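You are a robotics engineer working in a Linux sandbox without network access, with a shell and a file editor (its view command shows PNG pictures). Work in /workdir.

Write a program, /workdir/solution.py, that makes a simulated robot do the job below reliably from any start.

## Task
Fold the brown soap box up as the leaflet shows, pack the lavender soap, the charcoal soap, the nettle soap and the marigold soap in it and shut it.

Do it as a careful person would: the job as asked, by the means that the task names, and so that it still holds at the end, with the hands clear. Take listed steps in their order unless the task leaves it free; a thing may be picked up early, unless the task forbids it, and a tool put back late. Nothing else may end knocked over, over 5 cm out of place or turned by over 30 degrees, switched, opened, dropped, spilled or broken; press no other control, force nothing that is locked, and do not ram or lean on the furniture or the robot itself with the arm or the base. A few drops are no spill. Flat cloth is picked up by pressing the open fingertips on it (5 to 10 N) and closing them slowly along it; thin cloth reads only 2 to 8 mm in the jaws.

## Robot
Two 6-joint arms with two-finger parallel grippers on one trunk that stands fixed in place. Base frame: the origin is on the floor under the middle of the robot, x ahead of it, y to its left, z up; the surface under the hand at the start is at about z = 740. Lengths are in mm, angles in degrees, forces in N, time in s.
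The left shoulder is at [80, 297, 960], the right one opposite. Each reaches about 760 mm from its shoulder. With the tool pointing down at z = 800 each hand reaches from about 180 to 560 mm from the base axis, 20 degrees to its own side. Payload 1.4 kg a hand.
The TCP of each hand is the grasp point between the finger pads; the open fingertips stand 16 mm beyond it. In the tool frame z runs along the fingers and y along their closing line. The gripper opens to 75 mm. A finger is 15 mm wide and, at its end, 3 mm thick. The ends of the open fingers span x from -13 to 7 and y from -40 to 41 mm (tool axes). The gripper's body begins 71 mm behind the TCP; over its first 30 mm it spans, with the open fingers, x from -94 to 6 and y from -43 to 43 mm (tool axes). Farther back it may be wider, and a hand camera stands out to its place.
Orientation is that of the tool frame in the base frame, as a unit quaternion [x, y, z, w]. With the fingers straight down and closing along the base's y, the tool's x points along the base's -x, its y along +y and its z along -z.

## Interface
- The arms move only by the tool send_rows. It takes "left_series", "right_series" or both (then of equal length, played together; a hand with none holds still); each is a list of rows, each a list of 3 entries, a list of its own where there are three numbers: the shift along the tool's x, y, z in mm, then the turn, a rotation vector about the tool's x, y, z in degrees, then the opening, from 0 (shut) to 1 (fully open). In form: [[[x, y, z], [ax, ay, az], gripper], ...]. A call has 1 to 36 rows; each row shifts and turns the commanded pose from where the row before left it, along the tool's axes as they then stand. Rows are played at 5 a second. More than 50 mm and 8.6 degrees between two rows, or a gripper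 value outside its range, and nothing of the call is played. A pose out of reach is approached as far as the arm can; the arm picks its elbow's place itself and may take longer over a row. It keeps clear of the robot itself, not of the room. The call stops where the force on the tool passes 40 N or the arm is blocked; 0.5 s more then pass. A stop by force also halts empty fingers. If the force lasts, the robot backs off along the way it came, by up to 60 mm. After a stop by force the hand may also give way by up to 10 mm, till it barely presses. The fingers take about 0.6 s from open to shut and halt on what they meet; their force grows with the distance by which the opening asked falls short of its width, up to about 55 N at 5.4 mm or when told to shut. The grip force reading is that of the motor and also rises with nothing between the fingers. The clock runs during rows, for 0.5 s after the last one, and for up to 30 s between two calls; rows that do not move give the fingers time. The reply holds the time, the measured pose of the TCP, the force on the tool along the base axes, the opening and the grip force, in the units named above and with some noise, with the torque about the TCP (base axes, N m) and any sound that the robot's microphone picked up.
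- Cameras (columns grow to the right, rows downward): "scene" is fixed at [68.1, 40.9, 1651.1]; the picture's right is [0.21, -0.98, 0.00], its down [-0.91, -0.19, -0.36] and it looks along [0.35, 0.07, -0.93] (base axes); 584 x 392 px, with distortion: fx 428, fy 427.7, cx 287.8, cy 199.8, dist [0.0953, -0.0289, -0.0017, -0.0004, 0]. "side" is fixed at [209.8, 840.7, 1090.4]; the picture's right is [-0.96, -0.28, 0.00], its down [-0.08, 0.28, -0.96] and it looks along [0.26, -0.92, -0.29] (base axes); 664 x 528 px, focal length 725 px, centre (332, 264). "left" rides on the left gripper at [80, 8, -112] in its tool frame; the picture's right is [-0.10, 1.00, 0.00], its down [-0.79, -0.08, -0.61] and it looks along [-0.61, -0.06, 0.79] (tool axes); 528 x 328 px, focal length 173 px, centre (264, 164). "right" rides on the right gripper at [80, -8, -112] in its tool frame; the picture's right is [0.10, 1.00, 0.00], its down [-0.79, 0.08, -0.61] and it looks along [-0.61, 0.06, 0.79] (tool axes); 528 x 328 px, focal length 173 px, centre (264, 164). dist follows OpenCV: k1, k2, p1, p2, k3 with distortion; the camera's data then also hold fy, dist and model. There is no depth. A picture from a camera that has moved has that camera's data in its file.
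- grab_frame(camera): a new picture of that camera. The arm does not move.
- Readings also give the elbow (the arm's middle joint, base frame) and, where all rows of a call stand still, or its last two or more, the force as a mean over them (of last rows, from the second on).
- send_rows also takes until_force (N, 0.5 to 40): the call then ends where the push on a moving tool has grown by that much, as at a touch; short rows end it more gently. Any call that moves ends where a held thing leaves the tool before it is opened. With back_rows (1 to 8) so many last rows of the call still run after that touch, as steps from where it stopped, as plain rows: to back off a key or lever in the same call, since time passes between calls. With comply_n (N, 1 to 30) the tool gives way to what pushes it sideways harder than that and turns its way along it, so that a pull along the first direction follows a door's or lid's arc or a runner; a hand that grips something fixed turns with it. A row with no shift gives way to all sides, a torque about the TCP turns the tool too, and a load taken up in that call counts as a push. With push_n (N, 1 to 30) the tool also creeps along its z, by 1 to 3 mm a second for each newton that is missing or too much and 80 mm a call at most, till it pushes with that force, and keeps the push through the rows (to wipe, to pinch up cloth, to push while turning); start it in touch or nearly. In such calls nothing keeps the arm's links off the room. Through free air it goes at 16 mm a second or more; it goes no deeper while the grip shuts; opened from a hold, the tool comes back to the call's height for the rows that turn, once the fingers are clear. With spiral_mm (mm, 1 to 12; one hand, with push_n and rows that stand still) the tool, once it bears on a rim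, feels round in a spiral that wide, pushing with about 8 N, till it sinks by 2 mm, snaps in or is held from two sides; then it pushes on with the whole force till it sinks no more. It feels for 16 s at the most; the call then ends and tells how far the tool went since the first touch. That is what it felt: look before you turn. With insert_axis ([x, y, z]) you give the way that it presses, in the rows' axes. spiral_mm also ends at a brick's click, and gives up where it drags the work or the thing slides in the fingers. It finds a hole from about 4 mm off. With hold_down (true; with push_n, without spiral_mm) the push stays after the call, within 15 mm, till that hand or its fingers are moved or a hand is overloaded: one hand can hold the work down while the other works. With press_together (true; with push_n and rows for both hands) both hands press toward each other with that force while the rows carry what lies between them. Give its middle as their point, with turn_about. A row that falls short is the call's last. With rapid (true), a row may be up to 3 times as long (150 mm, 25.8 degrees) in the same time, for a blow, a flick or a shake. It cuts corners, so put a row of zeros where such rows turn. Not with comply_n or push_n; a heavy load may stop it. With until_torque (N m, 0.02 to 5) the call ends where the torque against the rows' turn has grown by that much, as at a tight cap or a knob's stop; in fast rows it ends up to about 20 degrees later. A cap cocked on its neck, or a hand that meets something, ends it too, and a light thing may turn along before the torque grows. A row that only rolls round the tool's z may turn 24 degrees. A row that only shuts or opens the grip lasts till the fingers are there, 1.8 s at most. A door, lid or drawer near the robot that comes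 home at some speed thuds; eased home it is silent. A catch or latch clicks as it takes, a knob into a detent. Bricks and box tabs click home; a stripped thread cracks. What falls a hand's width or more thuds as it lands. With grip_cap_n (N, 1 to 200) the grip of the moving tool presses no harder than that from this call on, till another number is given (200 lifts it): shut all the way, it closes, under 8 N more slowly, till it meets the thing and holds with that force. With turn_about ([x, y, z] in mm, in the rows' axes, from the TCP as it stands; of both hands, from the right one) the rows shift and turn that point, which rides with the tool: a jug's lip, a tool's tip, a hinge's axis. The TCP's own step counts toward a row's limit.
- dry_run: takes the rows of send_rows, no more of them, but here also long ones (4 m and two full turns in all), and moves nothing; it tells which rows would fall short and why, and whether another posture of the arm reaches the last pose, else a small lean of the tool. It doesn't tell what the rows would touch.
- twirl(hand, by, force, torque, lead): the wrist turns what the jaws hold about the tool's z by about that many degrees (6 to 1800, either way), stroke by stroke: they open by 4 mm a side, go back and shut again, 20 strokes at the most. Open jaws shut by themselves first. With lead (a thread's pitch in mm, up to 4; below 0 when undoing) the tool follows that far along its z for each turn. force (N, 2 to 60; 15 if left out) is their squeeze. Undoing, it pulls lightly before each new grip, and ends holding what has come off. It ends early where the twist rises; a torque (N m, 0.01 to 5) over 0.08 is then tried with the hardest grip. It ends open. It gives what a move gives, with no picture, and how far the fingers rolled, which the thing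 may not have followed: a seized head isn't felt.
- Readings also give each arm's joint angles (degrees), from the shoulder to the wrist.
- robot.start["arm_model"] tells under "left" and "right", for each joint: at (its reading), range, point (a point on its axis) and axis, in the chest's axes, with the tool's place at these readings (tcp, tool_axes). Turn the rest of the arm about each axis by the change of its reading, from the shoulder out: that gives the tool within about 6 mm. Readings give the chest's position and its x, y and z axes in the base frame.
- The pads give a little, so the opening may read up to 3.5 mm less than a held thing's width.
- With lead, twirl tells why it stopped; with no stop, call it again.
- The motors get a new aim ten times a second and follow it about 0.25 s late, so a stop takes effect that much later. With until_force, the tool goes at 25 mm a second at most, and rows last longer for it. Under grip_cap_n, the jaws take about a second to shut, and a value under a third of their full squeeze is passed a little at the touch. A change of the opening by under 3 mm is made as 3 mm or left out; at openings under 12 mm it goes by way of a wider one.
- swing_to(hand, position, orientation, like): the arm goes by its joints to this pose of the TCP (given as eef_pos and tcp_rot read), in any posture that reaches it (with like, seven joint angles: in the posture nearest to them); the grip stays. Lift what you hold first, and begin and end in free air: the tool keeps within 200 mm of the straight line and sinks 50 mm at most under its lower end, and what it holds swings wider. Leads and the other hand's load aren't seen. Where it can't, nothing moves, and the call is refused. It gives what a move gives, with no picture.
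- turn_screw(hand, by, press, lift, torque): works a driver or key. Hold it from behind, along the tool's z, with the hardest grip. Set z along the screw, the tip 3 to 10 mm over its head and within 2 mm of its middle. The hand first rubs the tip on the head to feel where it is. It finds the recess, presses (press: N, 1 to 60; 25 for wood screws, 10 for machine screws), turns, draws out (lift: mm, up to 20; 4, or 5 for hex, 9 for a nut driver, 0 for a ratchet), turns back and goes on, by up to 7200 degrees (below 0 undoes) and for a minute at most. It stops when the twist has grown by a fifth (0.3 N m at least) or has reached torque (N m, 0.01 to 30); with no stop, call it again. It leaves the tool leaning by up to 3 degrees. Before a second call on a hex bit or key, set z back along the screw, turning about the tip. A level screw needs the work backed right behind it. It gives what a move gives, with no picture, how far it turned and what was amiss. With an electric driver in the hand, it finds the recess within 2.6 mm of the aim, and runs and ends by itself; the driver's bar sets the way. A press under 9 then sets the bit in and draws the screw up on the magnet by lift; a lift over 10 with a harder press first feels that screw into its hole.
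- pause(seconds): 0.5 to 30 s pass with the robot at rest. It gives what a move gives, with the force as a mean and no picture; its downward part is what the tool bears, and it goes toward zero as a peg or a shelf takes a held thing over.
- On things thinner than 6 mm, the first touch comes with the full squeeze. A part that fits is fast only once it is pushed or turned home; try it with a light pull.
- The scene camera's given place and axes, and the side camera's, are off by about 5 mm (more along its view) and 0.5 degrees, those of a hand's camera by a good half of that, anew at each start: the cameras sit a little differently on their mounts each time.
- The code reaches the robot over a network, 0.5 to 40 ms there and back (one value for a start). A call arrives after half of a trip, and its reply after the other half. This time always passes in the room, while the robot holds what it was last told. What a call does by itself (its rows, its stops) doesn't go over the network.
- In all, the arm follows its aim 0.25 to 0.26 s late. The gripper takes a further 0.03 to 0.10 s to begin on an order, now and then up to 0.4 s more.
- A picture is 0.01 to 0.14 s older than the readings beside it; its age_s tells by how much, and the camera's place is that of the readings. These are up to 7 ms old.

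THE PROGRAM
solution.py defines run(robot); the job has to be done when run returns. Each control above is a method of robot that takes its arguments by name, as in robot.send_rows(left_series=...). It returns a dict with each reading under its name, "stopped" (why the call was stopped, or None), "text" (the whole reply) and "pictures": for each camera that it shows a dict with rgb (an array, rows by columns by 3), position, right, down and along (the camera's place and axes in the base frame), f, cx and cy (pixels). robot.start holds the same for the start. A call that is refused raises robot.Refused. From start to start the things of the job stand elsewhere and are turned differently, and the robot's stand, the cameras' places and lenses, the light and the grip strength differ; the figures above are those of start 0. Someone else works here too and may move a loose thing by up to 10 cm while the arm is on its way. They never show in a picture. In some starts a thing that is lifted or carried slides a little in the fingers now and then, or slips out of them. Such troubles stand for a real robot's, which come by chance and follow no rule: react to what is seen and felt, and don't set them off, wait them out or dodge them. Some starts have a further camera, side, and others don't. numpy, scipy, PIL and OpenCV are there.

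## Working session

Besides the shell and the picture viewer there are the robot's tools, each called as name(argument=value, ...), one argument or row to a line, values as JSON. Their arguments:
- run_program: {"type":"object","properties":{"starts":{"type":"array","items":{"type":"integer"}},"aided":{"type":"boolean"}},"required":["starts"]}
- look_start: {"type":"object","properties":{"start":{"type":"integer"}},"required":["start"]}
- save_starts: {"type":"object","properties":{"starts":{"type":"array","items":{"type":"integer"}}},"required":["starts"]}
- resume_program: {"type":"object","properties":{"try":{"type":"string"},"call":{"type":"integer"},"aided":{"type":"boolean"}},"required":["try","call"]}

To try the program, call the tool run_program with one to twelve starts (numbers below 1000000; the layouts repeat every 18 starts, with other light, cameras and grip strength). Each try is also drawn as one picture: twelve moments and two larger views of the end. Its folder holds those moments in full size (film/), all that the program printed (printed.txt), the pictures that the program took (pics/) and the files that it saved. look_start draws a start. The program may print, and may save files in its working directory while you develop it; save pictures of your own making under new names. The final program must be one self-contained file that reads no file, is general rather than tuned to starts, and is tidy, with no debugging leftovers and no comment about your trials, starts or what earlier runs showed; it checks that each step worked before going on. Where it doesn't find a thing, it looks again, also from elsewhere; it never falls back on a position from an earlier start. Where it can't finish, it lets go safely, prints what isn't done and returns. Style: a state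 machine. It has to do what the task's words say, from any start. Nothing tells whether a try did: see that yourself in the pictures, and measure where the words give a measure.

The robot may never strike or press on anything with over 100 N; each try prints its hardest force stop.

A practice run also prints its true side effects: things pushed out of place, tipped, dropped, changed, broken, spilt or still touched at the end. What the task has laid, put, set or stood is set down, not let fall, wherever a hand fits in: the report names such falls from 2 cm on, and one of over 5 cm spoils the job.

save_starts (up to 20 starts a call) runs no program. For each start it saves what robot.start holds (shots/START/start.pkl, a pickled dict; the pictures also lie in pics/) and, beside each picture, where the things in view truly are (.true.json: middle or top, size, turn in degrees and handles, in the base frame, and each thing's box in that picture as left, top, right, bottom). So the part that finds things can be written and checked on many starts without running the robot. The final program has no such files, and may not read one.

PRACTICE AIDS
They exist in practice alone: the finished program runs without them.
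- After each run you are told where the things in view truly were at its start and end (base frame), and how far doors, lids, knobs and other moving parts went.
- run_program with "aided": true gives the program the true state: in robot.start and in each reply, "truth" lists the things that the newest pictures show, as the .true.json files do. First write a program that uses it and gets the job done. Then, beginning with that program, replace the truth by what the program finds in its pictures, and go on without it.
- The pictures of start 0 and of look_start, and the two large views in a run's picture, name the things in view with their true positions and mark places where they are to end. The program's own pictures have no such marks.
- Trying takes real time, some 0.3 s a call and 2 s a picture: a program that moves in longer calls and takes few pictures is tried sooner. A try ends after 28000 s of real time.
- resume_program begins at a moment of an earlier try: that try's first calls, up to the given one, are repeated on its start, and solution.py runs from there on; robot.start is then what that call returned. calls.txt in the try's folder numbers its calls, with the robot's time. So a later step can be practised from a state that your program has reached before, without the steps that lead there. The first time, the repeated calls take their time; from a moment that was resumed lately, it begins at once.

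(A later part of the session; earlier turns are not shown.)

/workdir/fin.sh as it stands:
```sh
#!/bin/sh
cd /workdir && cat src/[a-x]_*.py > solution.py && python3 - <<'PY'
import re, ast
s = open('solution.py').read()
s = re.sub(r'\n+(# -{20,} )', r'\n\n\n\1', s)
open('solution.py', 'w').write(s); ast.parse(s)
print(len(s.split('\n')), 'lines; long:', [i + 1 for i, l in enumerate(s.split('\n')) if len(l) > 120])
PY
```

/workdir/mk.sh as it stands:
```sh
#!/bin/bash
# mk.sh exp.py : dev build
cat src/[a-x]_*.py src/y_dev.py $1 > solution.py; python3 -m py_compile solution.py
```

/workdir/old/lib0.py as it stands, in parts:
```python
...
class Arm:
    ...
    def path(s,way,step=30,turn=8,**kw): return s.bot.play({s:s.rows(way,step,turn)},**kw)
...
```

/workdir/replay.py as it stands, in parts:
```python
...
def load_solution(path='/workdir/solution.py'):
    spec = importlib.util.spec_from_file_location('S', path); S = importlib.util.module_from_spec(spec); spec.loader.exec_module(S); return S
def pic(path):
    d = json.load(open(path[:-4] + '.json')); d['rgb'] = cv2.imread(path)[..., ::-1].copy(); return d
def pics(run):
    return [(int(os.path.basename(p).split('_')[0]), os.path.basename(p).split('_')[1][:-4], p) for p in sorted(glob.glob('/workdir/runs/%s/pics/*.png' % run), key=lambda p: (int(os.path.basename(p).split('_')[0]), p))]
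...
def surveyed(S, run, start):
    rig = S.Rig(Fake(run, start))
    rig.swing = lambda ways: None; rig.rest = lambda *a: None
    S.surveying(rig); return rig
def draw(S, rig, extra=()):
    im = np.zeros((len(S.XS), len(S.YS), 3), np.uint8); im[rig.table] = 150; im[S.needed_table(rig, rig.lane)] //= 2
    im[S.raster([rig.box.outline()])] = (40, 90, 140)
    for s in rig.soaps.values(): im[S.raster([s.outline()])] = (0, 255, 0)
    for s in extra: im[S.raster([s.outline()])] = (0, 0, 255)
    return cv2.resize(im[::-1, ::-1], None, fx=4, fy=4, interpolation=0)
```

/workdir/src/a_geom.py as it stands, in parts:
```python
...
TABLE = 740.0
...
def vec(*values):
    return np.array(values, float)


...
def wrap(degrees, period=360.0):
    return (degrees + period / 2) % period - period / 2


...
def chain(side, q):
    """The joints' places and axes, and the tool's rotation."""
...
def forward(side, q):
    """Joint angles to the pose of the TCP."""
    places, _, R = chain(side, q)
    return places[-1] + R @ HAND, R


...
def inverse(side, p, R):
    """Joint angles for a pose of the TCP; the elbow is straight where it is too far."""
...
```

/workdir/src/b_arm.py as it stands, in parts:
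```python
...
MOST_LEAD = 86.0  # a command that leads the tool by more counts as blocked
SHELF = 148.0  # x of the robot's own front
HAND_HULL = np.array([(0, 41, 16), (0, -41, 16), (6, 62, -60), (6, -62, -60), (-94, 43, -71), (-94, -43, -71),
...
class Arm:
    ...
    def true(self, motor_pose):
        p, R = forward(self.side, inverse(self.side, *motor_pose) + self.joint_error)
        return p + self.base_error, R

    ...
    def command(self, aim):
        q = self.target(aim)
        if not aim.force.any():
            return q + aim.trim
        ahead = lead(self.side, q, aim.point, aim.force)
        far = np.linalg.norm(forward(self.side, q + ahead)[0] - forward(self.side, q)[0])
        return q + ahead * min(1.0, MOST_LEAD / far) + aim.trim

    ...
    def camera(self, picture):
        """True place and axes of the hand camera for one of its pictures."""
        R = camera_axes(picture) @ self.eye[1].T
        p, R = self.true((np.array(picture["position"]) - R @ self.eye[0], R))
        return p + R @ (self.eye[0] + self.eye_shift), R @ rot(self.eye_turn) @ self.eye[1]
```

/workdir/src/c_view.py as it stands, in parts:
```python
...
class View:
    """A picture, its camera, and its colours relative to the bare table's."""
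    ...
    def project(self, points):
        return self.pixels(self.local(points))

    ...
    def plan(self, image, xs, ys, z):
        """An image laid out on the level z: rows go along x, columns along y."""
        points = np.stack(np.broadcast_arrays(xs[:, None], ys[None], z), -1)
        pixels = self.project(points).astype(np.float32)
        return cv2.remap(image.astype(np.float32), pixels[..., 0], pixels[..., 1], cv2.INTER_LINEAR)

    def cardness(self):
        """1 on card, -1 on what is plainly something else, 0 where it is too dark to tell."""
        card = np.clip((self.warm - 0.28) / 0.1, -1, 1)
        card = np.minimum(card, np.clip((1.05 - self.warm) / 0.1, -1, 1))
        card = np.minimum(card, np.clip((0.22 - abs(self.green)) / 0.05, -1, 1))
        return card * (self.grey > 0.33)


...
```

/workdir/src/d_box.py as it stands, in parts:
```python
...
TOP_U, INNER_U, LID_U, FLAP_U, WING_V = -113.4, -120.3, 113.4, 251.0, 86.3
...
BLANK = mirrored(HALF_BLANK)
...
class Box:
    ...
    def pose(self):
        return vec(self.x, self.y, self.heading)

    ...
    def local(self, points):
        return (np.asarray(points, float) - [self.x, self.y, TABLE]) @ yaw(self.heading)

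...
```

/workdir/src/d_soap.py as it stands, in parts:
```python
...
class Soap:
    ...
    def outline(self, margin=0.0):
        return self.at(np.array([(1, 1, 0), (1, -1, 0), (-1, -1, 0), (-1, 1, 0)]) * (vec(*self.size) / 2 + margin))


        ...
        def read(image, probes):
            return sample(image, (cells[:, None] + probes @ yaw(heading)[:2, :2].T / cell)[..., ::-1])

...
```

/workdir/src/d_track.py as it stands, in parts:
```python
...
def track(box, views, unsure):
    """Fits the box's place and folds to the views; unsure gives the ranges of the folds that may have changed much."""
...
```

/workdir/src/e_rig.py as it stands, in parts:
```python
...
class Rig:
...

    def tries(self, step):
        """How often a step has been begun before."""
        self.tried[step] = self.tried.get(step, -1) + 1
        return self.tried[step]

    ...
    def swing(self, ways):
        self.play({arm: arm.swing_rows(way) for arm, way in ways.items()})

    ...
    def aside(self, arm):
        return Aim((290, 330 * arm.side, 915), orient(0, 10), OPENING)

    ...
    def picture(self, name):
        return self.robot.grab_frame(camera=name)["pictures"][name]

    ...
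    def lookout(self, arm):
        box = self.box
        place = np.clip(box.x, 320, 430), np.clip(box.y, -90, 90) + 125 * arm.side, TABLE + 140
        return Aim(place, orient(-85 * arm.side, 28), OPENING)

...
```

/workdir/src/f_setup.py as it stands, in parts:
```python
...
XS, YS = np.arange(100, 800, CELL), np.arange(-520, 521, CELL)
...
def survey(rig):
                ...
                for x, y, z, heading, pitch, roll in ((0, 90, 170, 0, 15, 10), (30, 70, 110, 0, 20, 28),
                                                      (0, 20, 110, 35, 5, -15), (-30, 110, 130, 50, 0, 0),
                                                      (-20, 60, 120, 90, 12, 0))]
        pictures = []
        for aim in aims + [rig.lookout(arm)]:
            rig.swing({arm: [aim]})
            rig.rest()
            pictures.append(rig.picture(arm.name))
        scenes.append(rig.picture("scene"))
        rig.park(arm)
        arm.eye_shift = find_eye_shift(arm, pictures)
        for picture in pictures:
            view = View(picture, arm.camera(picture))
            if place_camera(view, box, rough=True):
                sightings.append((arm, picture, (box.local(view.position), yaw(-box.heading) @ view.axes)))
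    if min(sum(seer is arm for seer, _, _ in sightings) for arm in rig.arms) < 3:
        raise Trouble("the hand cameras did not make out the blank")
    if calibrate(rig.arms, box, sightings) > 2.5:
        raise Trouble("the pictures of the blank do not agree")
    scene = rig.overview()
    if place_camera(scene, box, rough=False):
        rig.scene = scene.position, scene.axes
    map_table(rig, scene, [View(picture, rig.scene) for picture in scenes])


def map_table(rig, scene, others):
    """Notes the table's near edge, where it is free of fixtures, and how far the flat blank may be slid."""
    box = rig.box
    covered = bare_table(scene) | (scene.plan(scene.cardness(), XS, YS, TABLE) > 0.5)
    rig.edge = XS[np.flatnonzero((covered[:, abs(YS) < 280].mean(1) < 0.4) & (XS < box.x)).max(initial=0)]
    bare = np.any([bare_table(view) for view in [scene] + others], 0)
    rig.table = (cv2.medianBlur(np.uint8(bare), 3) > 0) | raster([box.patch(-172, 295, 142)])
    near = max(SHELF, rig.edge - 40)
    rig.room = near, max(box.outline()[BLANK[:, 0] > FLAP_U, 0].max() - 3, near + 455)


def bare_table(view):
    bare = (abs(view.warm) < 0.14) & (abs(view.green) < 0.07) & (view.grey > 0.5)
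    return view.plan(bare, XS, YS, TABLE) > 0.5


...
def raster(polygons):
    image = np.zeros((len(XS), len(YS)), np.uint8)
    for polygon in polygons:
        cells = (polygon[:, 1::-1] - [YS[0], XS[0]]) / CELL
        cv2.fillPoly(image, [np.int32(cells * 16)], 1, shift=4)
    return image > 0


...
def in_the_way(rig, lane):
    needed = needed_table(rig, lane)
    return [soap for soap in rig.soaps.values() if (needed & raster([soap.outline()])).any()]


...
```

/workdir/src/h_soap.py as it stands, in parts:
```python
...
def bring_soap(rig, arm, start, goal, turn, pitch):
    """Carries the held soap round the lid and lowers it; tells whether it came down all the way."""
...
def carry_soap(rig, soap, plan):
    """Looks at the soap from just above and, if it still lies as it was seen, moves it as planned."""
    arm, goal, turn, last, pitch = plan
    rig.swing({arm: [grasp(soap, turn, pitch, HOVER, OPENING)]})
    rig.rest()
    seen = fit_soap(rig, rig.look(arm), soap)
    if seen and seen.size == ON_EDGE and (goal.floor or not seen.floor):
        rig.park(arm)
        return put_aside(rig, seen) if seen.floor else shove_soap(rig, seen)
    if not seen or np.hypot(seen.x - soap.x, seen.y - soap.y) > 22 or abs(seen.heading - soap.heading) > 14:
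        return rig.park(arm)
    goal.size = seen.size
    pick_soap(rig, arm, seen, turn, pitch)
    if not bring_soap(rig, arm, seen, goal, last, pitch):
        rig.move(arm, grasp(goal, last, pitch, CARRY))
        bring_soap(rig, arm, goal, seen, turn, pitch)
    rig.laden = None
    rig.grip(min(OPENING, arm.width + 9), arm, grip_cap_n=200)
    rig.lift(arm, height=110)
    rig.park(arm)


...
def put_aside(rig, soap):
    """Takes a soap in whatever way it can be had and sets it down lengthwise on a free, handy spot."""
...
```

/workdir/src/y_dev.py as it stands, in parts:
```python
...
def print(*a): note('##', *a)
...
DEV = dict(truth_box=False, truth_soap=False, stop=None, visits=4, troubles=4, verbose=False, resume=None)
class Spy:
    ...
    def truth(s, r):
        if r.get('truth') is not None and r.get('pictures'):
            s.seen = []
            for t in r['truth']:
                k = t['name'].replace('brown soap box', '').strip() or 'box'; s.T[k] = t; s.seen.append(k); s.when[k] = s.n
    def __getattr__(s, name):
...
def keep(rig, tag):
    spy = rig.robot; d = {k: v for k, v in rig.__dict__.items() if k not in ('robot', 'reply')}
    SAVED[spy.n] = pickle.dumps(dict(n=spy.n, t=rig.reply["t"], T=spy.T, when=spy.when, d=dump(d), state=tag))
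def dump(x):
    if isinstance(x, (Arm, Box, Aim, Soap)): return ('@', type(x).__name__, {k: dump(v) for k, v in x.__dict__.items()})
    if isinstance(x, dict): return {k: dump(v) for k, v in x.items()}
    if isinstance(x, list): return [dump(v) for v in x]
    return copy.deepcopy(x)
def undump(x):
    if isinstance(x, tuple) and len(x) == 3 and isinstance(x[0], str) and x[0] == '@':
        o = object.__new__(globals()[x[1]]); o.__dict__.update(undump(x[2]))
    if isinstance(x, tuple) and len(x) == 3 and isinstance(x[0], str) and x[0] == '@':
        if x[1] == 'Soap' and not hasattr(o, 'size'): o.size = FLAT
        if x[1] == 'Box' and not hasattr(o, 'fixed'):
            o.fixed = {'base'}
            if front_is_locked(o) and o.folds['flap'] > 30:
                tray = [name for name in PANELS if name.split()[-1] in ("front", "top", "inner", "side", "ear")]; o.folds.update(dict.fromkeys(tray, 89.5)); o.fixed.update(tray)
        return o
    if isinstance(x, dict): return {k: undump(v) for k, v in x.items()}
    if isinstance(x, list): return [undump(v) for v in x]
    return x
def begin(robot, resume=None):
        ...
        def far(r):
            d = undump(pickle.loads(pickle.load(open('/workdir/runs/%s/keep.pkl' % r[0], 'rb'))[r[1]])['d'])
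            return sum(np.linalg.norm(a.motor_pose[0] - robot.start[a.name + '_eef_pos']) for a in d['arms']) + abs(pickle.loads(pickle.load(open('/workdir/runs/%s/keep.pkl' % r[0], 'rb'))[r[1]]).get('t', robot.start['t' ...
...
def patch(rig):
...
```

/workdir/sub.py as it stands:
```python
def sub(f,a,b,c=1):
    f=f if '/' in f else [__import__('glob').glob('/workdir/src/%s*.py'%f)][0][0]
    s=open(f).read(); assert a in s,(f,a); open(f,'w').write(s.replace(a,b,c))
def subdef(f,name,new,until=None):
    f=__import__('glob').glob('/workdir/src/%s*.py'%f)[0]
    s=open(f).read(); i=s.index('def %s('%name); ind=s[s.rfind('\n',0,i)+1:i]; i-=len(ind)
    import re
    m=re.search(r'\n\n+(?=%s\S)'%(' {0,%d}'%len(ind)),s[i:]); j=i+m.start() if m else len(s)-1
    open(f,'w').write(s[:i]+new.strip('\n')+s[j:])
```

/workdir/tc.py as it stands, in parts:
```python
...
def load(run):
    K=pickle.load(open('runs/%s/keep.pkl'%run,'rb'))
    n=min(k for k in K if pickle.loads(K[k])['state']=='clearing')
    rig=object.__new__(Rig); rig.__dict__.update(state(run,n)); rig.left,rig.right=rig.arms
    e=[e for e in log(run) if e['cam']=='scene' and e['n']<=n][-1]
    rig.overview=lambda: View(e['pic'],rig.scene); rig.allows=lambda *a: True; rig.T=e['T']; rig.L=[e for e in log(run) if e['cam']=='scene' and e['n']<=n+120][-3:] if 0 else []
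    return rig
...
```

View /workdir/v/a.png

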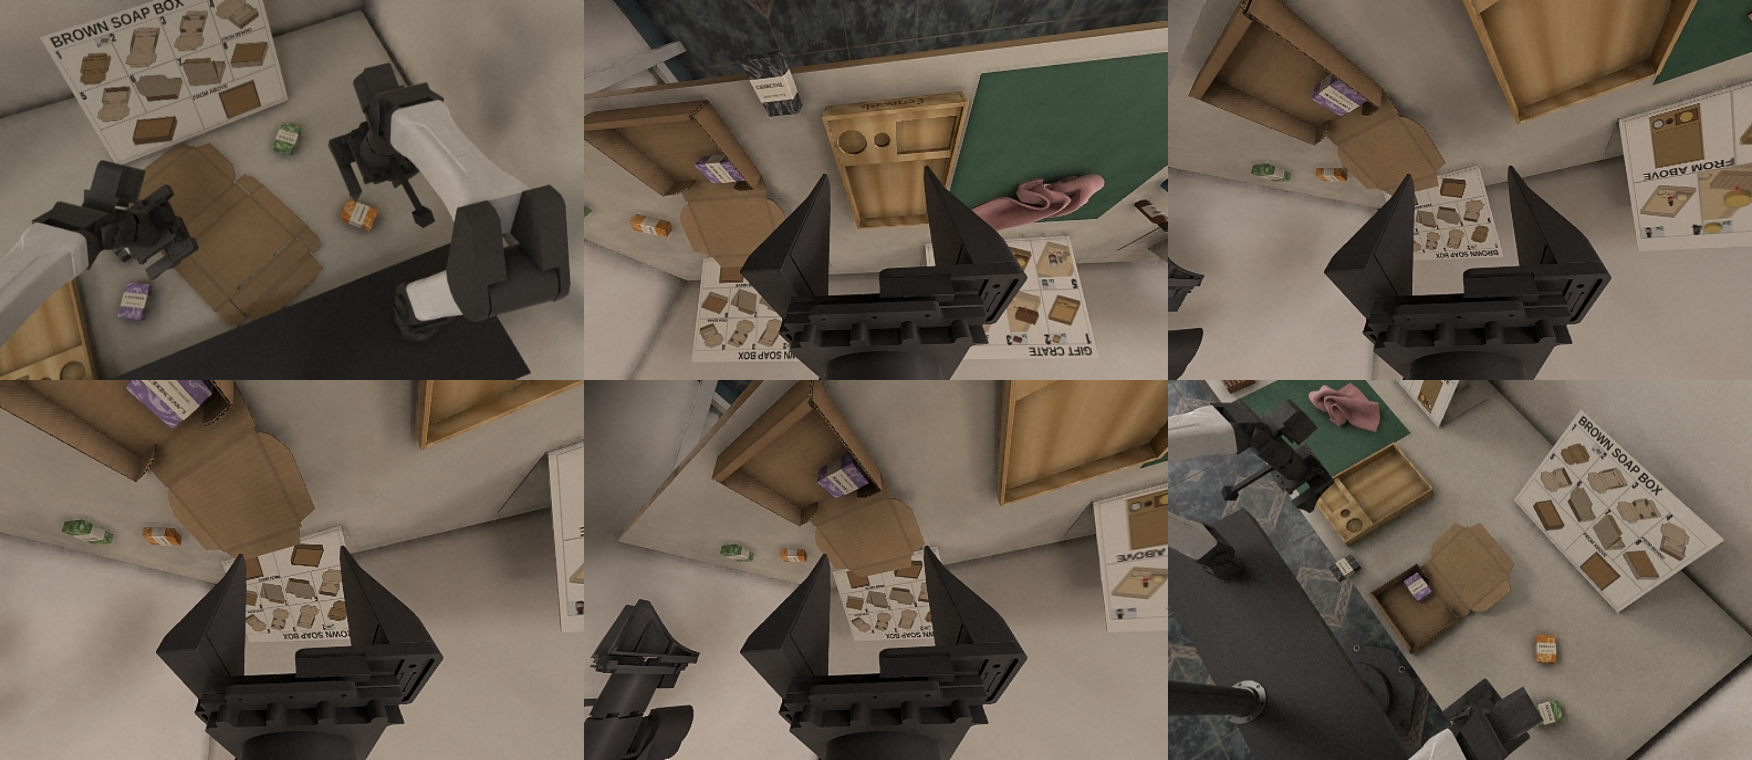

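```bash
cd /workdir && export OMP_NUM_THREADS=1 && python3 - <<'EOF'
from sub import *
sub('f_', '''        scenes.append(rig.picture("scene"))
''', '''        scenes.append((rig.picture("scene"), rig.limbs()))
''')
sub('f_', "    map_table(rig, scene, [View(picture, rig.scene) for picture in scenes])",
 "    map_table(rig, scene, [(View(picture, rig.scene), limbs) for picture, limbs in scenes])")
subdef('f_', 'map_table', '''def map_table(rig, scene, others):
    """Notes the table's near edge, where it is free of fixtures, and how far the flat blank may be slid."""
    box = rig.box
    covered = bare_table(scene) | (scene.plan(scene.cardness(), XS, YS, TABLE) > 0.5)
    rig.edge = XS[np.flatnonzero((covered[:, abs(YS) < 280].mean(1) < 0.4) & (XS < box.x)).max(initial=0)]
    bare = np.any([bare_table(*seen) for seen in [(scene, rig.limbs())] + others], 0) & (XS > rig.edge)[:, None]
    rig.table = (cv2.medianBlur(np.uint8(bare), 3) > 0) | raster([box.patch(-172, 295, 142)])
    near = max(SHELF, rig.edge - 40)
    rig.room = near, max(box.outline()[BLANK[:, 0] > FLAP_U, 0].max() - 3, near + 455)
''')
subdef('f_', 'bare_table', '''def bare_table(view, limbs=()):
    """Where the view shows the table's own colour, other than on the white arms."""
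    bare = np.uint8((abs(view.warm) < 0.14) & (abs(view.green) < 0.07) & (view.grey > 0.5))
    for point in limbs:
        radius = LIMB_RADIUS * view.picture["f"] / view.local(point)[2]
        cv2.circle(bare, np.int32(view.project(point)).tolist(), int(radius), 0, -1)
    return view.plan(bare, XS, YS, TABLE) > 0.5
''')
sub('b_', 'SHELF = 148.0', 'LIMB_RADIUS = 62.0\nSHELF = 148.0')
sub('e_', '''    def tries(self, step):''', '''    def limbs(self):
        """Points along both upper arms and forearms."""
        joints = [chain(arm.side, inverse(arm.side, *arm.motor_pose))[0] for arm in self.arms]
        return np.concatenate([np.linspace(places[i], places[i + 1], 12) for places in joints for i in (1, 2)])

    def tries(self, step):''')
sub('h_', '''        bring_soap(rig, arm, goal, seen, turn, pitch)
''', '''        bring_soap(rig, arm, goal, seen, turn, pitch)
        if not goal.floor:
            rig.table &= ~raster([goal.outline(-10)])
''')
s = open('replay.py').read().replace("rig.swing = lambda ways: None;", "rig.swing = lambda ways: [setattr(a, 'motor_pose', S.forward(a.side, a.command(w[-1]))) for a, w in ways.items()];")
open('replay.py', 'w').write(s)
EOF
./fin.sh; python3 - <<'EOF'
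from replay import *
S = load_solution(); out = []
for st in (111, 113):
    rig = surveyed(S, '100_start%d' % st, st)
    print(rig.box.pose, rig.edge, rig.room, rig.lane, [s.name for s in S.in_the_way(rig, rig.lane)])
    v = S.View(pic([p for n,c,p in pics('100_start%d' % st) if c=='scene'][2]), rig.scene); im = v.picture['rgb'][..., ::-1].copy()
    rig.swing({rig.left: [rig.lookout(rig.left)]})
    for point in rig.limbs(): cv2.circle(im, np.int32(v.project(point)).tolist(), int(62 * v.picture["f"] / v.local(point)[2]), (0,0,255), 1)
    out.append(np.hstack([draw(S, rig), cv2.resize(im, (800, 560))]))
cv2.imwrite('v/a.png', cv2.resize(np.vstack(out), None, fx=.8, fy=.8))
EOF
```

```text
2320 lines; long: []
[341.93241726 -72.71943257  22.30898194] 180.0 (148.0, np.float64(627.2888241056562)) 0.0 ['lavender', 'charcoal']
[433.83885559 -65.6690457   11.04701906] 265.0 (np.float64(225.0), np.float64(721.888307528448)) -10.0 []
```

View /workdir/v/a.png

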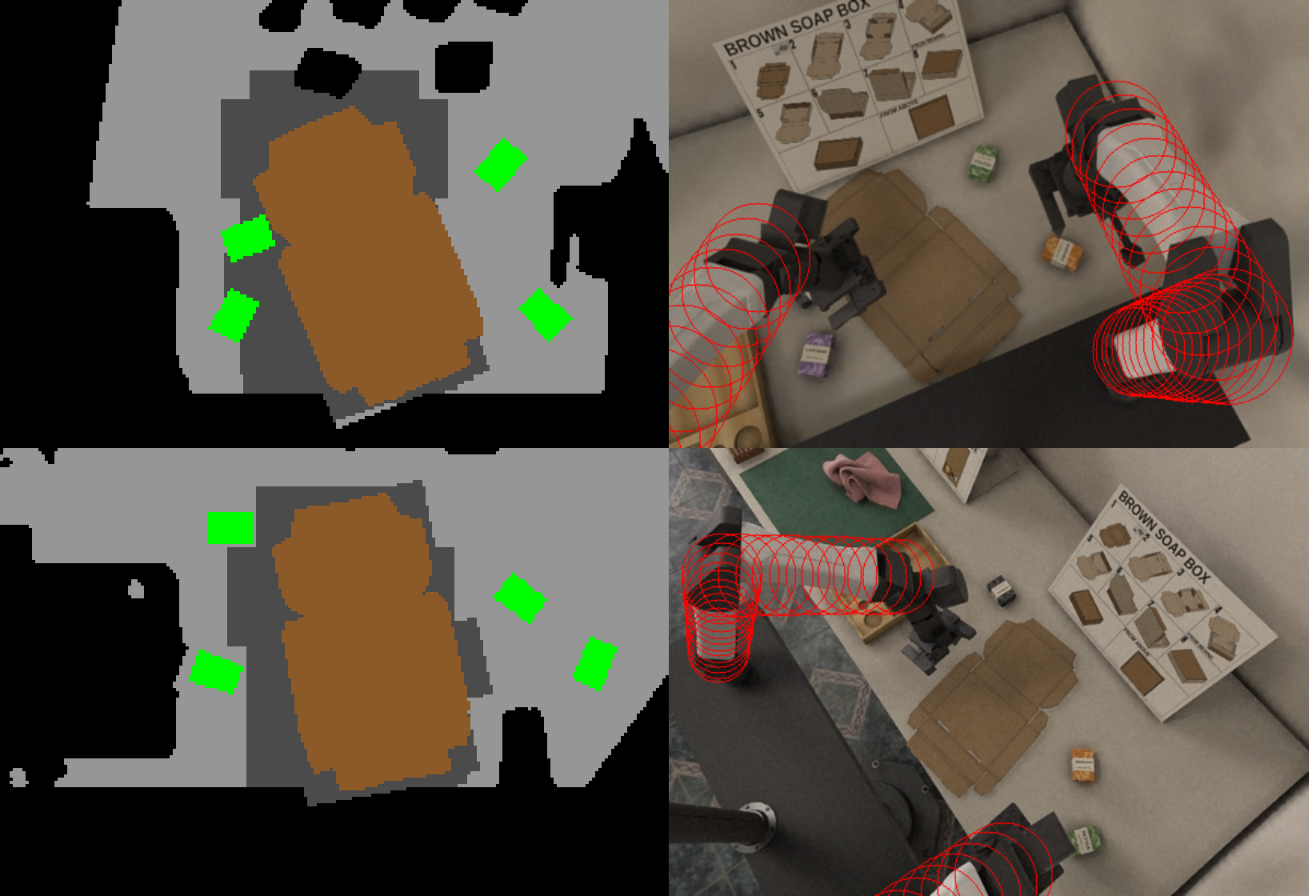

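```bash
cd /workdir && export OMP_NUM_THREADS=1 && python3 - <<'EOF'
from sub import *
sub('f_', '''[(scene, rig.limbs())] + others], 0) & (XS > rig.edge)[:, None]
    rig.table = (cv2.medianBlur(np.uint8(bare), 3) > 0) | raster([box.patch(-172, 295, 142)])
''', '''[(scene, rig.limbs())] + others], 0)
    rig.table = (cv2.medianBlur(np.uint8(bare), 3) > 0) | raster([box.patch(-172, 295, 142)])
    rig.table[XS <= rig.edge] = False
''')
EOF
./fin.sh; cat > maps.py <<'EOF'
import sys
from replay import *
S = load_solution(); out = []
runs = {}
for d in sorted(glob.glob('runs/09[69]_start*') + glob.glob('runs/100_start*')):
    runs[int(d.split('start')[1]) % 18] = d[5:]
for k in map(int, sys.argv[2:]):
    if k not in runs: print(k, 'none'); continue
    rig = surveyed(S, runs[k], k); goals = []; txt = []
    im0 = dict(rig.soaps)
    def cs(rig, soap, plan):
        txt.append('%s(%d,%d)->(%d,%d)%s' % (soap.name[:3], soap.x, soap.y, plan[1].x, plan[1].y, plan[2:])); goals.append(plan[1]); rig.soaps[soap.name] = plan[1]
    def sh(rig, soap): txt.append('SHOVE ' + soap.name); del rig.soaps[soap.name]
    S.carry_soap = cs; S.shove_soap = sh
    for i in range(4):
        for soap in S.in_the_way(rig, rig.lane)[:1]: S.put_aside(rig, soap)
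    rig.soaps = im0
    print(k, runs[k], 'edge', rig.edge, 'lane', rig.lane, *txt, flush=True)
    im = cv2.resize(draw(S, rig, goals), None, fx=.5, fy=.5, interpolation=cv2.INTER_AREA); cv2.putText(im, str(k), (5, 20), 0, .7, (0, 255, 255), 2); cv2.imwrite('v/map%d.png' % k, im)
EOF
(python3 maps.py a 0 1 2 3 4 5 6 7 8 & python3 maps.py b 9 10 11 12 13 14 15 16 17; wait) | sort -n; python3 - <<'EOF'
import cv2, numpy as np, os
ims = [cv2.imread('/workdir/v/map%d.png' % k) if os.path.exists('/workdir/v/map%d.png' % k) else None for k in range(18)]
z = np.zeros_like(ims[0]); ims = [z if i is None else i for i in ims] + [z, z]
cv2.imwrite('/workdir/v/a.png', np.vstack([np.hstack(ims[i:i+4]) for i in range(0, 20, 4)]))
EOF
```

```text
2321 lines; long: []
0 100_start108 edge 160.0 lane 60.0 lav(343,280)->(350,315)(0, 0, 0)
1 100_start109 edge 210.0 lane 0.0 lav(446,282)->(445,285)(0, 0, 0) net(459,-134)->(445,-180)(0, 0, 0)
2 100_start110 edge 155.0 lane -70.0 lav(290,76)->(350,135)(0, 0, 0) cha(511,100)->(445,120)(0, 0, 12)
3 100_start111 edge 180.0 lane 0.0 lav(304,156)->(520,210)(0, 0, 6) cha(425,135)->(525,290)(0, 0, 6)
4 100_start112 edge 175.0 lane 0.0 net(303,-235)->(330,-275)(0, 0, 0)
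5 100_start113 edge 265.0 lane -10.0
6 100_start114 edge 210.0 lane -70.0
7 100_start115 edge 155.0 lane 0.0 lav(309,245)->(550,285)(0, 0, 12) mar(365,-281)->(350,-310)(0, 0, 0)
8 100_start116 edge 215.0 lane -20.0 net(463,-238)->(450,-245)(0, 0, 0)
9 100_start117 edge 215.0 lane 10.0 net(359,-170)->(360,-170)(0, 0, 0)
10 100_start118 edge 175.0 lane 0.0
11 100_start119 edge 165.0 lane 0.0 lav(260,112)->(565,210)(90, 90, 0) cha(361,151)->(275,180)(0, 0, 0)
12 099_start102 edge 210.0 lane 20.0 lav(345,277)->(350,295)(0, 0, 0)
13 099_start103 edge 260.0 lane 30.0 cha(473,241)->(450,250)(0, 0, 0)
14 099_start104 edge 210.0 lane -10.0
15 096_start87 edge 215.0 lane -10.0
16 099_start106 edge 160.0 lane 0.0 cha(436,135)->(435,180)(0, 0, 0)
17 099_start107 edge 265.0 lane -20.0 cha(591,180)->(460,190)(0, 0, 24)
```

View /workdir/v/a.png

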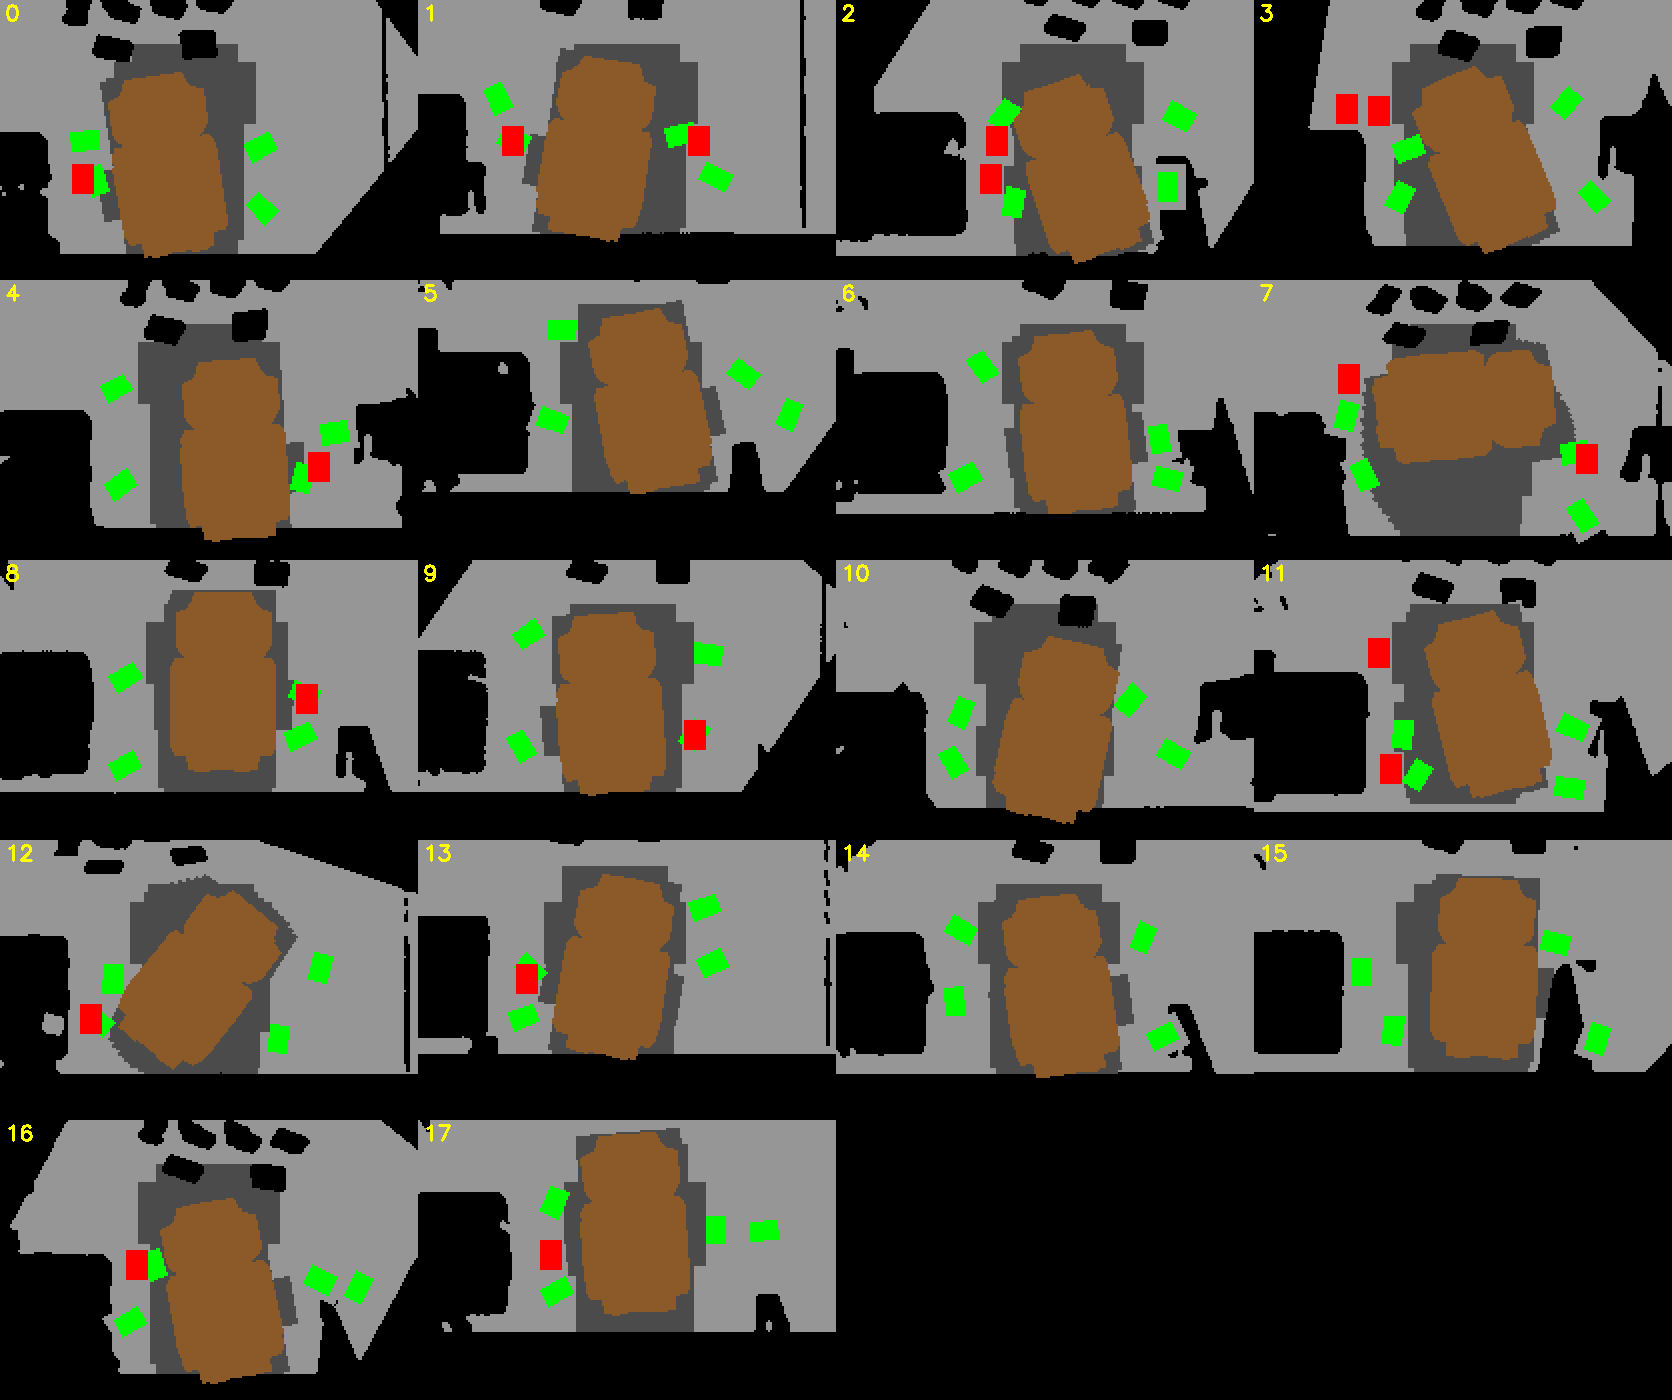

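```bash
cd /workdir && export OMP_NUM_THREADS=1; awk '{t=$2+0} t>570 && t<760' runs/100_start113/calls.txt | awk '{printf "%s:%s%s ", $1, $2, ($4=="send_rows"?"":"("$4")")}'; echo; python3 - <<'EOF'
from replay import *
P = pics('100_start113'); print([(n,c) for n,c,_ in P if 380<n<720])
EOF
```

```text
349:571.8 350:572.8(pause) 351:572.8(grab_frame) 352:572.8(grab_frame) 353:575.6 354:575.6(grab_frame) 355:581.8 356:584.8 357:587.7 358:589.0 359:589.8 360:590.9 361:591.8 362:592.7 363:593.7 364:594.6 365:595.3 366:596.6 367:597.3 368:598.0 369:598.8 370:599.5 371:600.3 372:601.6 373:602.3 374:603.3 375:604.5 376:605.8 377:607.1 378:608.4 379:609.8 380:611.1 381:612.2(swing_to) 382:613.5(swing_to) 383:616.2 384:617.2(pause) 385:617.2(grab_frame) 386:617.2(grab_frame) 387:620.0 388:620.0(grab_frame) 389:626.0 390:628.9 391:632.0 392:633.3 393:634.0 394:634.8 395:635.5 396:636.8 397:637.8 398:638.5 399:639.4 400:640.4 401:641.1 402:641.8 403:642.5 404:643.3 405:644.0 406:644.8 407:645.5 408:647.2 409:648.2 410:649.1 411:650.0 412:651.0 413:651.9 414:653.2 415:654.5 416:655.9 417:657.2 418:658.5 419:659.7(swing_to) 420:661.0(swing_to) 421:663.7 422:664.7(pause) 423:664.7(grab_frame) 424:664.7(grab_frame) 425:667.5 426:667.5(grab_frame) 427:675.2 428:678.2 429:681.1 430:682.4 431:683.2 432:684.3 433:685.2 434:686.0 435:686.9 436:687.9 437:688.6 438:689.3 439:690.0 440:691.3 441:692.1 442:692.8 443:693.5 444:694.3 445:695.2 446:696.3 447:697.6 448:699.0 449:700.3 450:701.6 451:703.0 452:704.1(swing_to) 453:705.3(swing_to) 454:708.1 455:709.1(pause) 456:709.1(grab_frame) 457:709.1(grab_frame) 458:711.9 459:711.9(grab_frame) 460:718.7 461:719.9 462:720.6 463:721.9 464:722.9 465:723.6 466:724.3 467:725.4 468:727.6 469:730.5 470:731.5(pause) 471:731.5(grab_frame) 472:731.6(grab_frame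) 473:734.4 474:734.4(grab_frame) 475:738.1 476:741.0 477:744.0 478:745.3 479:746.0 480:746.8 481:747.9 482:748.8 483:749.6 484:750.5 485:751.2 486:752.0 487:752.7 488:753.4 489:754.2 490:754.9 491:755.8 492:756.6 493:757.8 494:758.8 495:759.9 
[(390, 'left'), (391, 'right'), (393, 'scene'), (425, 'left'), (426, 'right'), (428, 'scene'), (464, 'left'), (465, 'right'), (467, 'scene'), (498, 'left'), (499, 'right'), (501, 'scene'), (513, 'left'), (514, 'right'), (516, 'scene'), (547, 'left'), (548, 'right'), (551, 'scene'), (582, 'left'), (583, 'right'), (585, 'scene'), (615, 'left'), (616, 'right'), (619, 'scene'), (634, 'left'), (635, 'right'), (637, 'scene'), (667, 'left'), (668, 'right'), (670, 'scene'), (701, 'left'), (702, 'right'), (704, 'scene')]
```

```bash
cd /workdir && export OMP_NUM_THREADS=1 && python3 - <<'EOF'
from replay import *
P = pics('100_start113'); D = {(n,c):p for n,c,p in P}
print([(n,c) for n,c,_ in P if 300<n<395])
sel = [(n,c) for n,c,_ in P if 350<n<505 and c!='scene']
ims = []
for n,c in sel[:10]:
    im = cv2.imread(D[n,c])[0:200, 104:424]; im = cv2.resize(im, None, fx=1.25, fy=1.25, interpolation=cv2.INTER_CUBIC); im = np.uint8(np.clip(im*1.4,0,255)); cv2.putText(im, '%d %s' % (n,c), (5,20), 0, .6, (0,255,255), 2); ims.append(im)
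ims += [ims[0]*0]*(12-len(ims))
cv2.imwrite('v/a.png', np.vstack([np.hstack(ims[i:i+4]) for i in (0,4,8)]))
EOF
```

```text
[(311, 'left'), (312, 'right'), (314, 'scene'), (328, 'left'), (329, 'right'), (331, 'scene'), (346, 'left'), (347, 'right'), (349, 'scene'), (364, 'left'), (365, 'right'), (367, 'scene'), (390, 'left'), (391, 'right'), (393, 'scene')]
```

View /workdir/v/a.png

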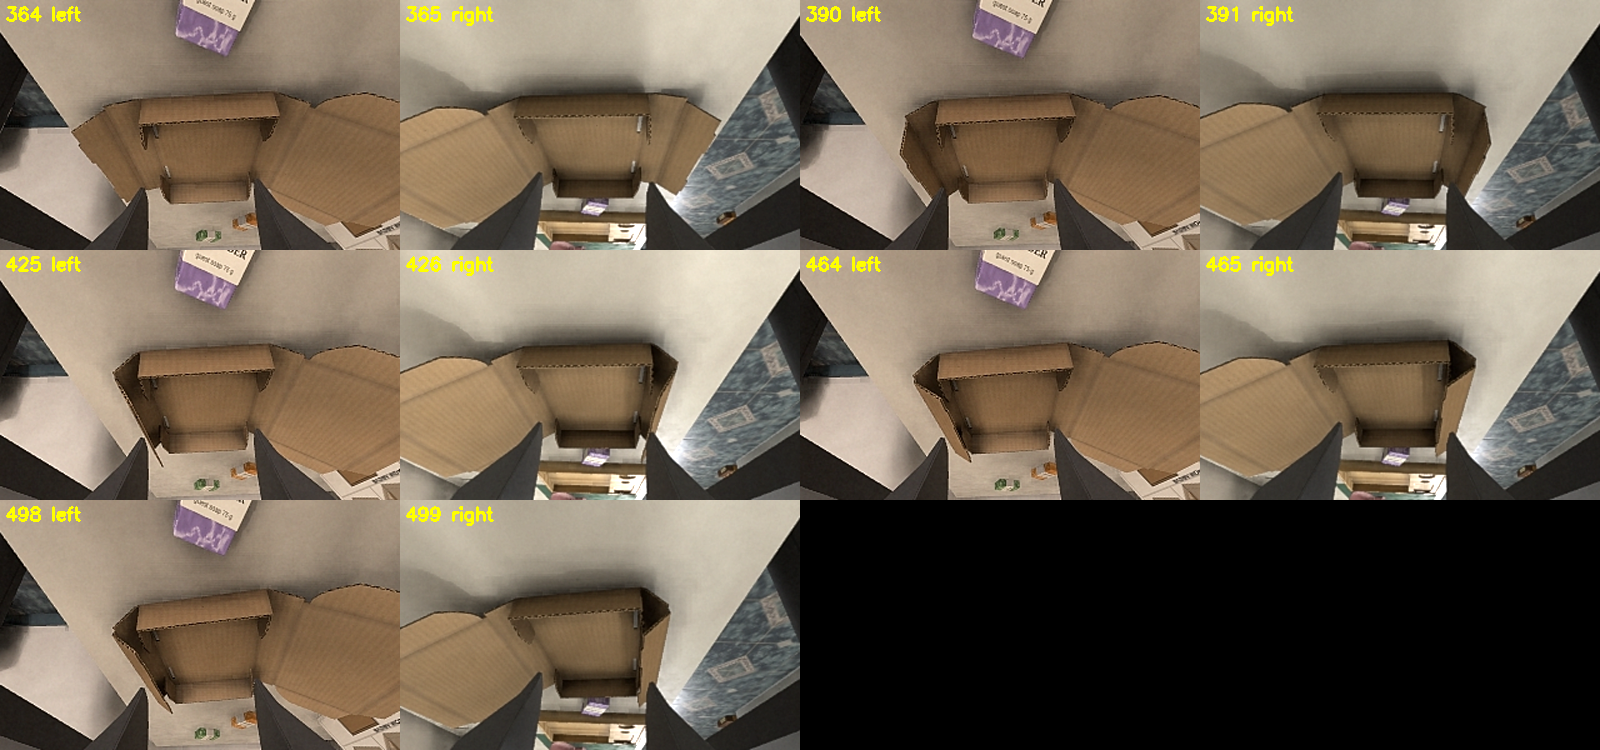

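```bash
cd /workdir && export OMP_NUM_THREADS=1 && cat >> replay.py <<'EOF'
def make_keep(S, run, start, call, state, scene_n, pose, folds, unsure, fixed=()):
    """keep.pkl for resuming a run of the final program right after an inspection."""
    import copy
    rig = surveyed(S, run, start); G = S.__dict__; src = open('/workdir/src/y_dev.py').read()
    exec(src[src.index('def dump'):src.index('def undump')], G)
    T = json.load(open('/workdir/shots/%d/pics/000_scene.true.json' % start)); T = [t for t in T['things'] if t['name'] == 'brown soap box'][0] if 'things' in T else None
    rig.off = (S.vec(T['centre'][0], T['centre'][1], S.wrap(T['yaw'] + 90)) if T else rig.box.pose), rig.box.pose
    P = pics(run); i = [k for k, p in enumerate(P) if p[0] == scene_n][0]
    views = [S.View(pic(p), rig.scene if c == 'scene' else rig.arms[c == 'right'].camera(pic(p))) for n, c, p in P[i - 2:i + 1]]
    rig.box.x, rig.box.y, rig.box.heading = pose; rig.box.folds.update(folds); rig.box.fixed.update(fixed)
    S.track(rig.box, views, unsure); print(rig.box.pose.round(1), {k: round(v) for k, v in rig.box.folds.items()})
    for arm in rig.arms:
        arm.aim = rig.aside(arm); arm.motor_pose = arm.sent = S.forward(arm.side, arm.command(arm.aim)); arm.gap = 75.0
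    d = {k: v for k, v in rig.__dict__.items() if k not in ('robot', 'reply', 'swing', 'rest')}
    path = '/workdir/runs/%s/keep.pkl' % run; K = pickle.load(open(path, 'rb')) if os.path.exists(path) else {}
    K[call] = pickle.dumps(dict(n=call, T={}, when={}, d=G['dump'](d), state=state)); pickle.dump(K, open(path, 'wb')); return rig, views
EOF
head -c 400 shots/113/pics/000_scene.true.json; echo; python3 - <<'EOF'
from replay import *
S = load_solution()
F = {'left side': 86, 'right side': 86, 'left front ear': 82, 'right front ear': 82, 'left back ear': 90, 'right back ear': 90, 'back': 35, 'front': 42, 'top': 42, 'inner': 2}
U = {"front": (-5, 100), "top": (-10, 110), "inner": (-10, 130)}
for call, n in ((354, 393), (388, 428), (426, 467), (459, 501)):
    make_keep(S, '100_start113', 113, call, 'rolling_front', n, (445, -10, 0), F, U)
EOF
```

```text
{"time_s": 0.0, "things": [{"name": "brown soap box", "centre": [433.0, -65.0, 741.0], "size": [183.0, 148.0, 3.0], "yaw": -79.0, "tilt": 0, "foot_top_z": [740.0, 743.0], "box": [238, 195, 328, 283]}, {"name": "lavender soap", "centre": [446.0, 182.0, 752.0], "size": [68.0, 46.0, 24.0], "yaw": -111.0, "tilt": 0, "foot_top_z": [740.0, 764.0], "box": [222, 149, 244, 174]}, {"name": "brown soap box i
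[445.   -4.    2.4] {'base': 0, 'front': 37, 'top': 49, 'inner': 3, 'back': 31, 'lid': 0, 'flap': 0, 'left side': 84, 'left front ear': 86, 'left back ear': 94, 'left wing': 0, 'right side': 80, 'right front ear': 86, 'right back ear': 96, 'right wing': 8}
[445.   -3.    2.8] {'base': 0, 'front': 48, 'top': 64, 'inner': 122, 'back': 31, 'lid': 0, 'flap': -4, 'left side': 90, 'left front ear': 86, 'left back ear': 96, 'left wing': 4, 'right side': 84, 'right front ear': 78, 'right back ear': 100, 'right wing': 8}
[443.   -3.5   4. ] {'base': 0, 'front': 52, 'top': 62, 'inner': 23, 'back': 31, 'lid': 0, 'flap': 0, 'left side': 90, 'left front ear': 84, 'left back ear': 92, 'left wing': -2, 'right side': 82, 'right front ear': 80, 'right back ear': 88, 'right wing': 8}
[450.  -5.   7.] {'base': 0, 'front': 43, 'top': 54, 'inner': 36, 'back': 31, 'lid': 0, 'flap': -6, 'left side': 90, 'left front ear': 82, 'left back ear': 88, 'left wing': 0, 'right side': 84, 'right front ear': 82, 'right back ear': 94, 'right wing': 8}
```

```bash
cd /workdir && cat > e.py <<'EOF'
CAMS = lambda arm, n: (('side','scene') if 'side' in SPY[0].start['pictures'] else ('scene',))
DEV.update(troubles=1, resume=[('100_start113',354)], verbose=dict.fromkeys(('roll_front',), CAMS), visits=4, stop='seating_front')
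EOF
./mk.sh e.py; ls runs/100_start113/pics/000*
```

```text
runs/100_start113/pics/000_left.json
runs/100_start113/pics/000_left.png
runs/100_start113/pics/000_right.json
runs/100_start113/pics/000_right.png
runs/100_start113/pics/000_scene.json
runs/100_start113/pics/000_scene.png
runs/100_start113/pics/000_side.json
runs/100_start113/pics/000_side.png
```

resume_program(
  try="100_start113",
  call=354,
  aided=true,
)

```text
start 113: the program ran to its end; ended at 668 s after 116 calls; force stops 1, the hardest at 40 N; side effects: none; picture: runs/102_start113/film.png
truly, at the start (base frame, mm): brown soap box middle [433.0, -65.0, 741.0], turned -79.0 degrees; lavender soap middle [446.0, 182.0, 752.0], turned -111.0 degrees; brown soap box inside top [434.0, -65.0, 743.0], turned -79.0 degrees; charcoal soap middle [672.0, 162.0, 752.0], turned 88.0 degrees; nettle soap middle [460.0, -405.0, 752.0], turned 157.0 degrees; marigold soap middle [561.0, -290.0, 752.0], turned -128.0 degrees; brown soap box left front ear middle [318.0, 25.0, 741.0], turned to 0.0 degrees (shut 90.0, open 0.0); brown soap box inner wall middle [296.0, -92.0, 741.0], turned to 0.0 degrees (shut 90.0, open 0.0); brown soap box wall top middle [318.0, -88.0, 741.0], turned to 0.0 degrees (shut 90.0, open 0.0); brown soap box front wall middle [341.0, -84.0, 741.0], turned to -0.0 degrees (shut 90.0, open 0.0); brown soap box left side middle [411.0, 44.0, 741.0], turned to 0.0 degrees (shut 90.0, open 0.0); brown soap box left back ear middle [502.0, 61.0, 741.0], turned to 0.0 degrees (shut 90.0, open 0.0); brown soap box right front ear middle [361.0, -193.0, 741.0], turned to 0.0 degrees (shut 90.0, open 0.0); brown soap box back wall middle [525.0, -47.0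, 741.0], turned to -0.0 degrees (shut 90.0, open 0.0); brown soap box right side middle [454.0, -174.0, 741.0], turned to 0.0 degrees (shut 90.0, open 0.0); brown soap box left lid wing middle [594.0, 70.0, 741.0], turned to 0.0 degrees (shut 90.0, open 0.0)
truly, at the end (base frame, mm): brown soap box middle [445.0, -8.0, 741.0], turned -86.0 degrees; lavender soap middle [446.0, 182.0, 752.0], turned -111.0 degrees; brown soap box inside top [447.0, -8.0, 743.0], turned -86.0 degrees; charcoal soap middle [672.0, 162.0, 752.0], turned 88.0 degrees; nettle soap middle [460.0, -405.0, 752.0], turned 157.0 degrees; marigold soap middle [561.0, -290.0, 752.0], turned -128.0 degrees; gift crate middle [458.0, 350.0, 756.0], turned -90.0 degrees; brown soap box right front ear middle [380.0, -81.0, 761.0], turned to 89.5 degrees (shut 90.0, open 0.0); brown soap box right side middle [452.0, -100.0, 761.0], turned to 88.7 degrees (shut 90.0, open 0.0); brown soap box left front ear middle [370.0, 54.0, 761.0], turned to 89.5 degrees (shut 90.0, open 0.0); brown soap box left side middle [439.0, 83.0, 761.0], turned to 89.8 degrees (shut 90.0, open 0.0); brown soap box wall top middle [375.0, -13.0, 781.0], turned to 84.0 degrees (shut 90.0, open 0.0); brown soap box front wall middle [371.0, -13.0, 761.0], turned to 89.2 degrees (shut 90.0, open 0.0); brown soap box inner wall middle [378.0, -13.0, 762.0], turned to 94.9 degrees (shut 90.0, open 0.0); brown soap box left back ear middle [510.0, 66.0, 761.0], turned to 93.6 degrees (shut 90.0, open 0.0); brown soap box right back ear middle [519.0, -73.0, 761.0], turned to 94.1 degrees (shut 90.0, open 0.0)
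truly, parts that move: brown soap box left front ear turns from 90 (shut) to 0 (open) degrees: 0 at the start, -78.6 to 158.1 on the way, 89.5 at the end; brown soap box inner wall turns from 90 (shut) to 0 (open) degrees: 0 at the start, -6.8 to 115.6 on the way, 94.9 at the end; brown soap box wall top turns from 90 (shut) to 0 (open) degrees: 0 at the start, -0.4 to 97.8 on the way, 84 at the end; brown soap box front wall turns from 90 (shut) to 0 (open) degrees: -0 at the start, -0.1 to 91.3 on the way, 89.2 at the end; brown soap box left side turns from 90 (shut) to 0 (open) degrees: 0 at the start, 0 to 160.9 on the way, 89.8 at the end; brown soap box left back ear turns from 90 (shut) to 0 (open) degrees: 0 at the start, -78.5 to 172 on the way, 93.6 at the end; brown soap box right front ear turns from 90 (shut) to 0 (open) degrees: 0 at the start, -26.2 to 161 on the way, 89.5 at the end; brown soap box back wall turns from 90 (shut) to 0 (open) degrees: -0 at the start, -0.5 to 85.6 on the way, 31.3 at the end
```

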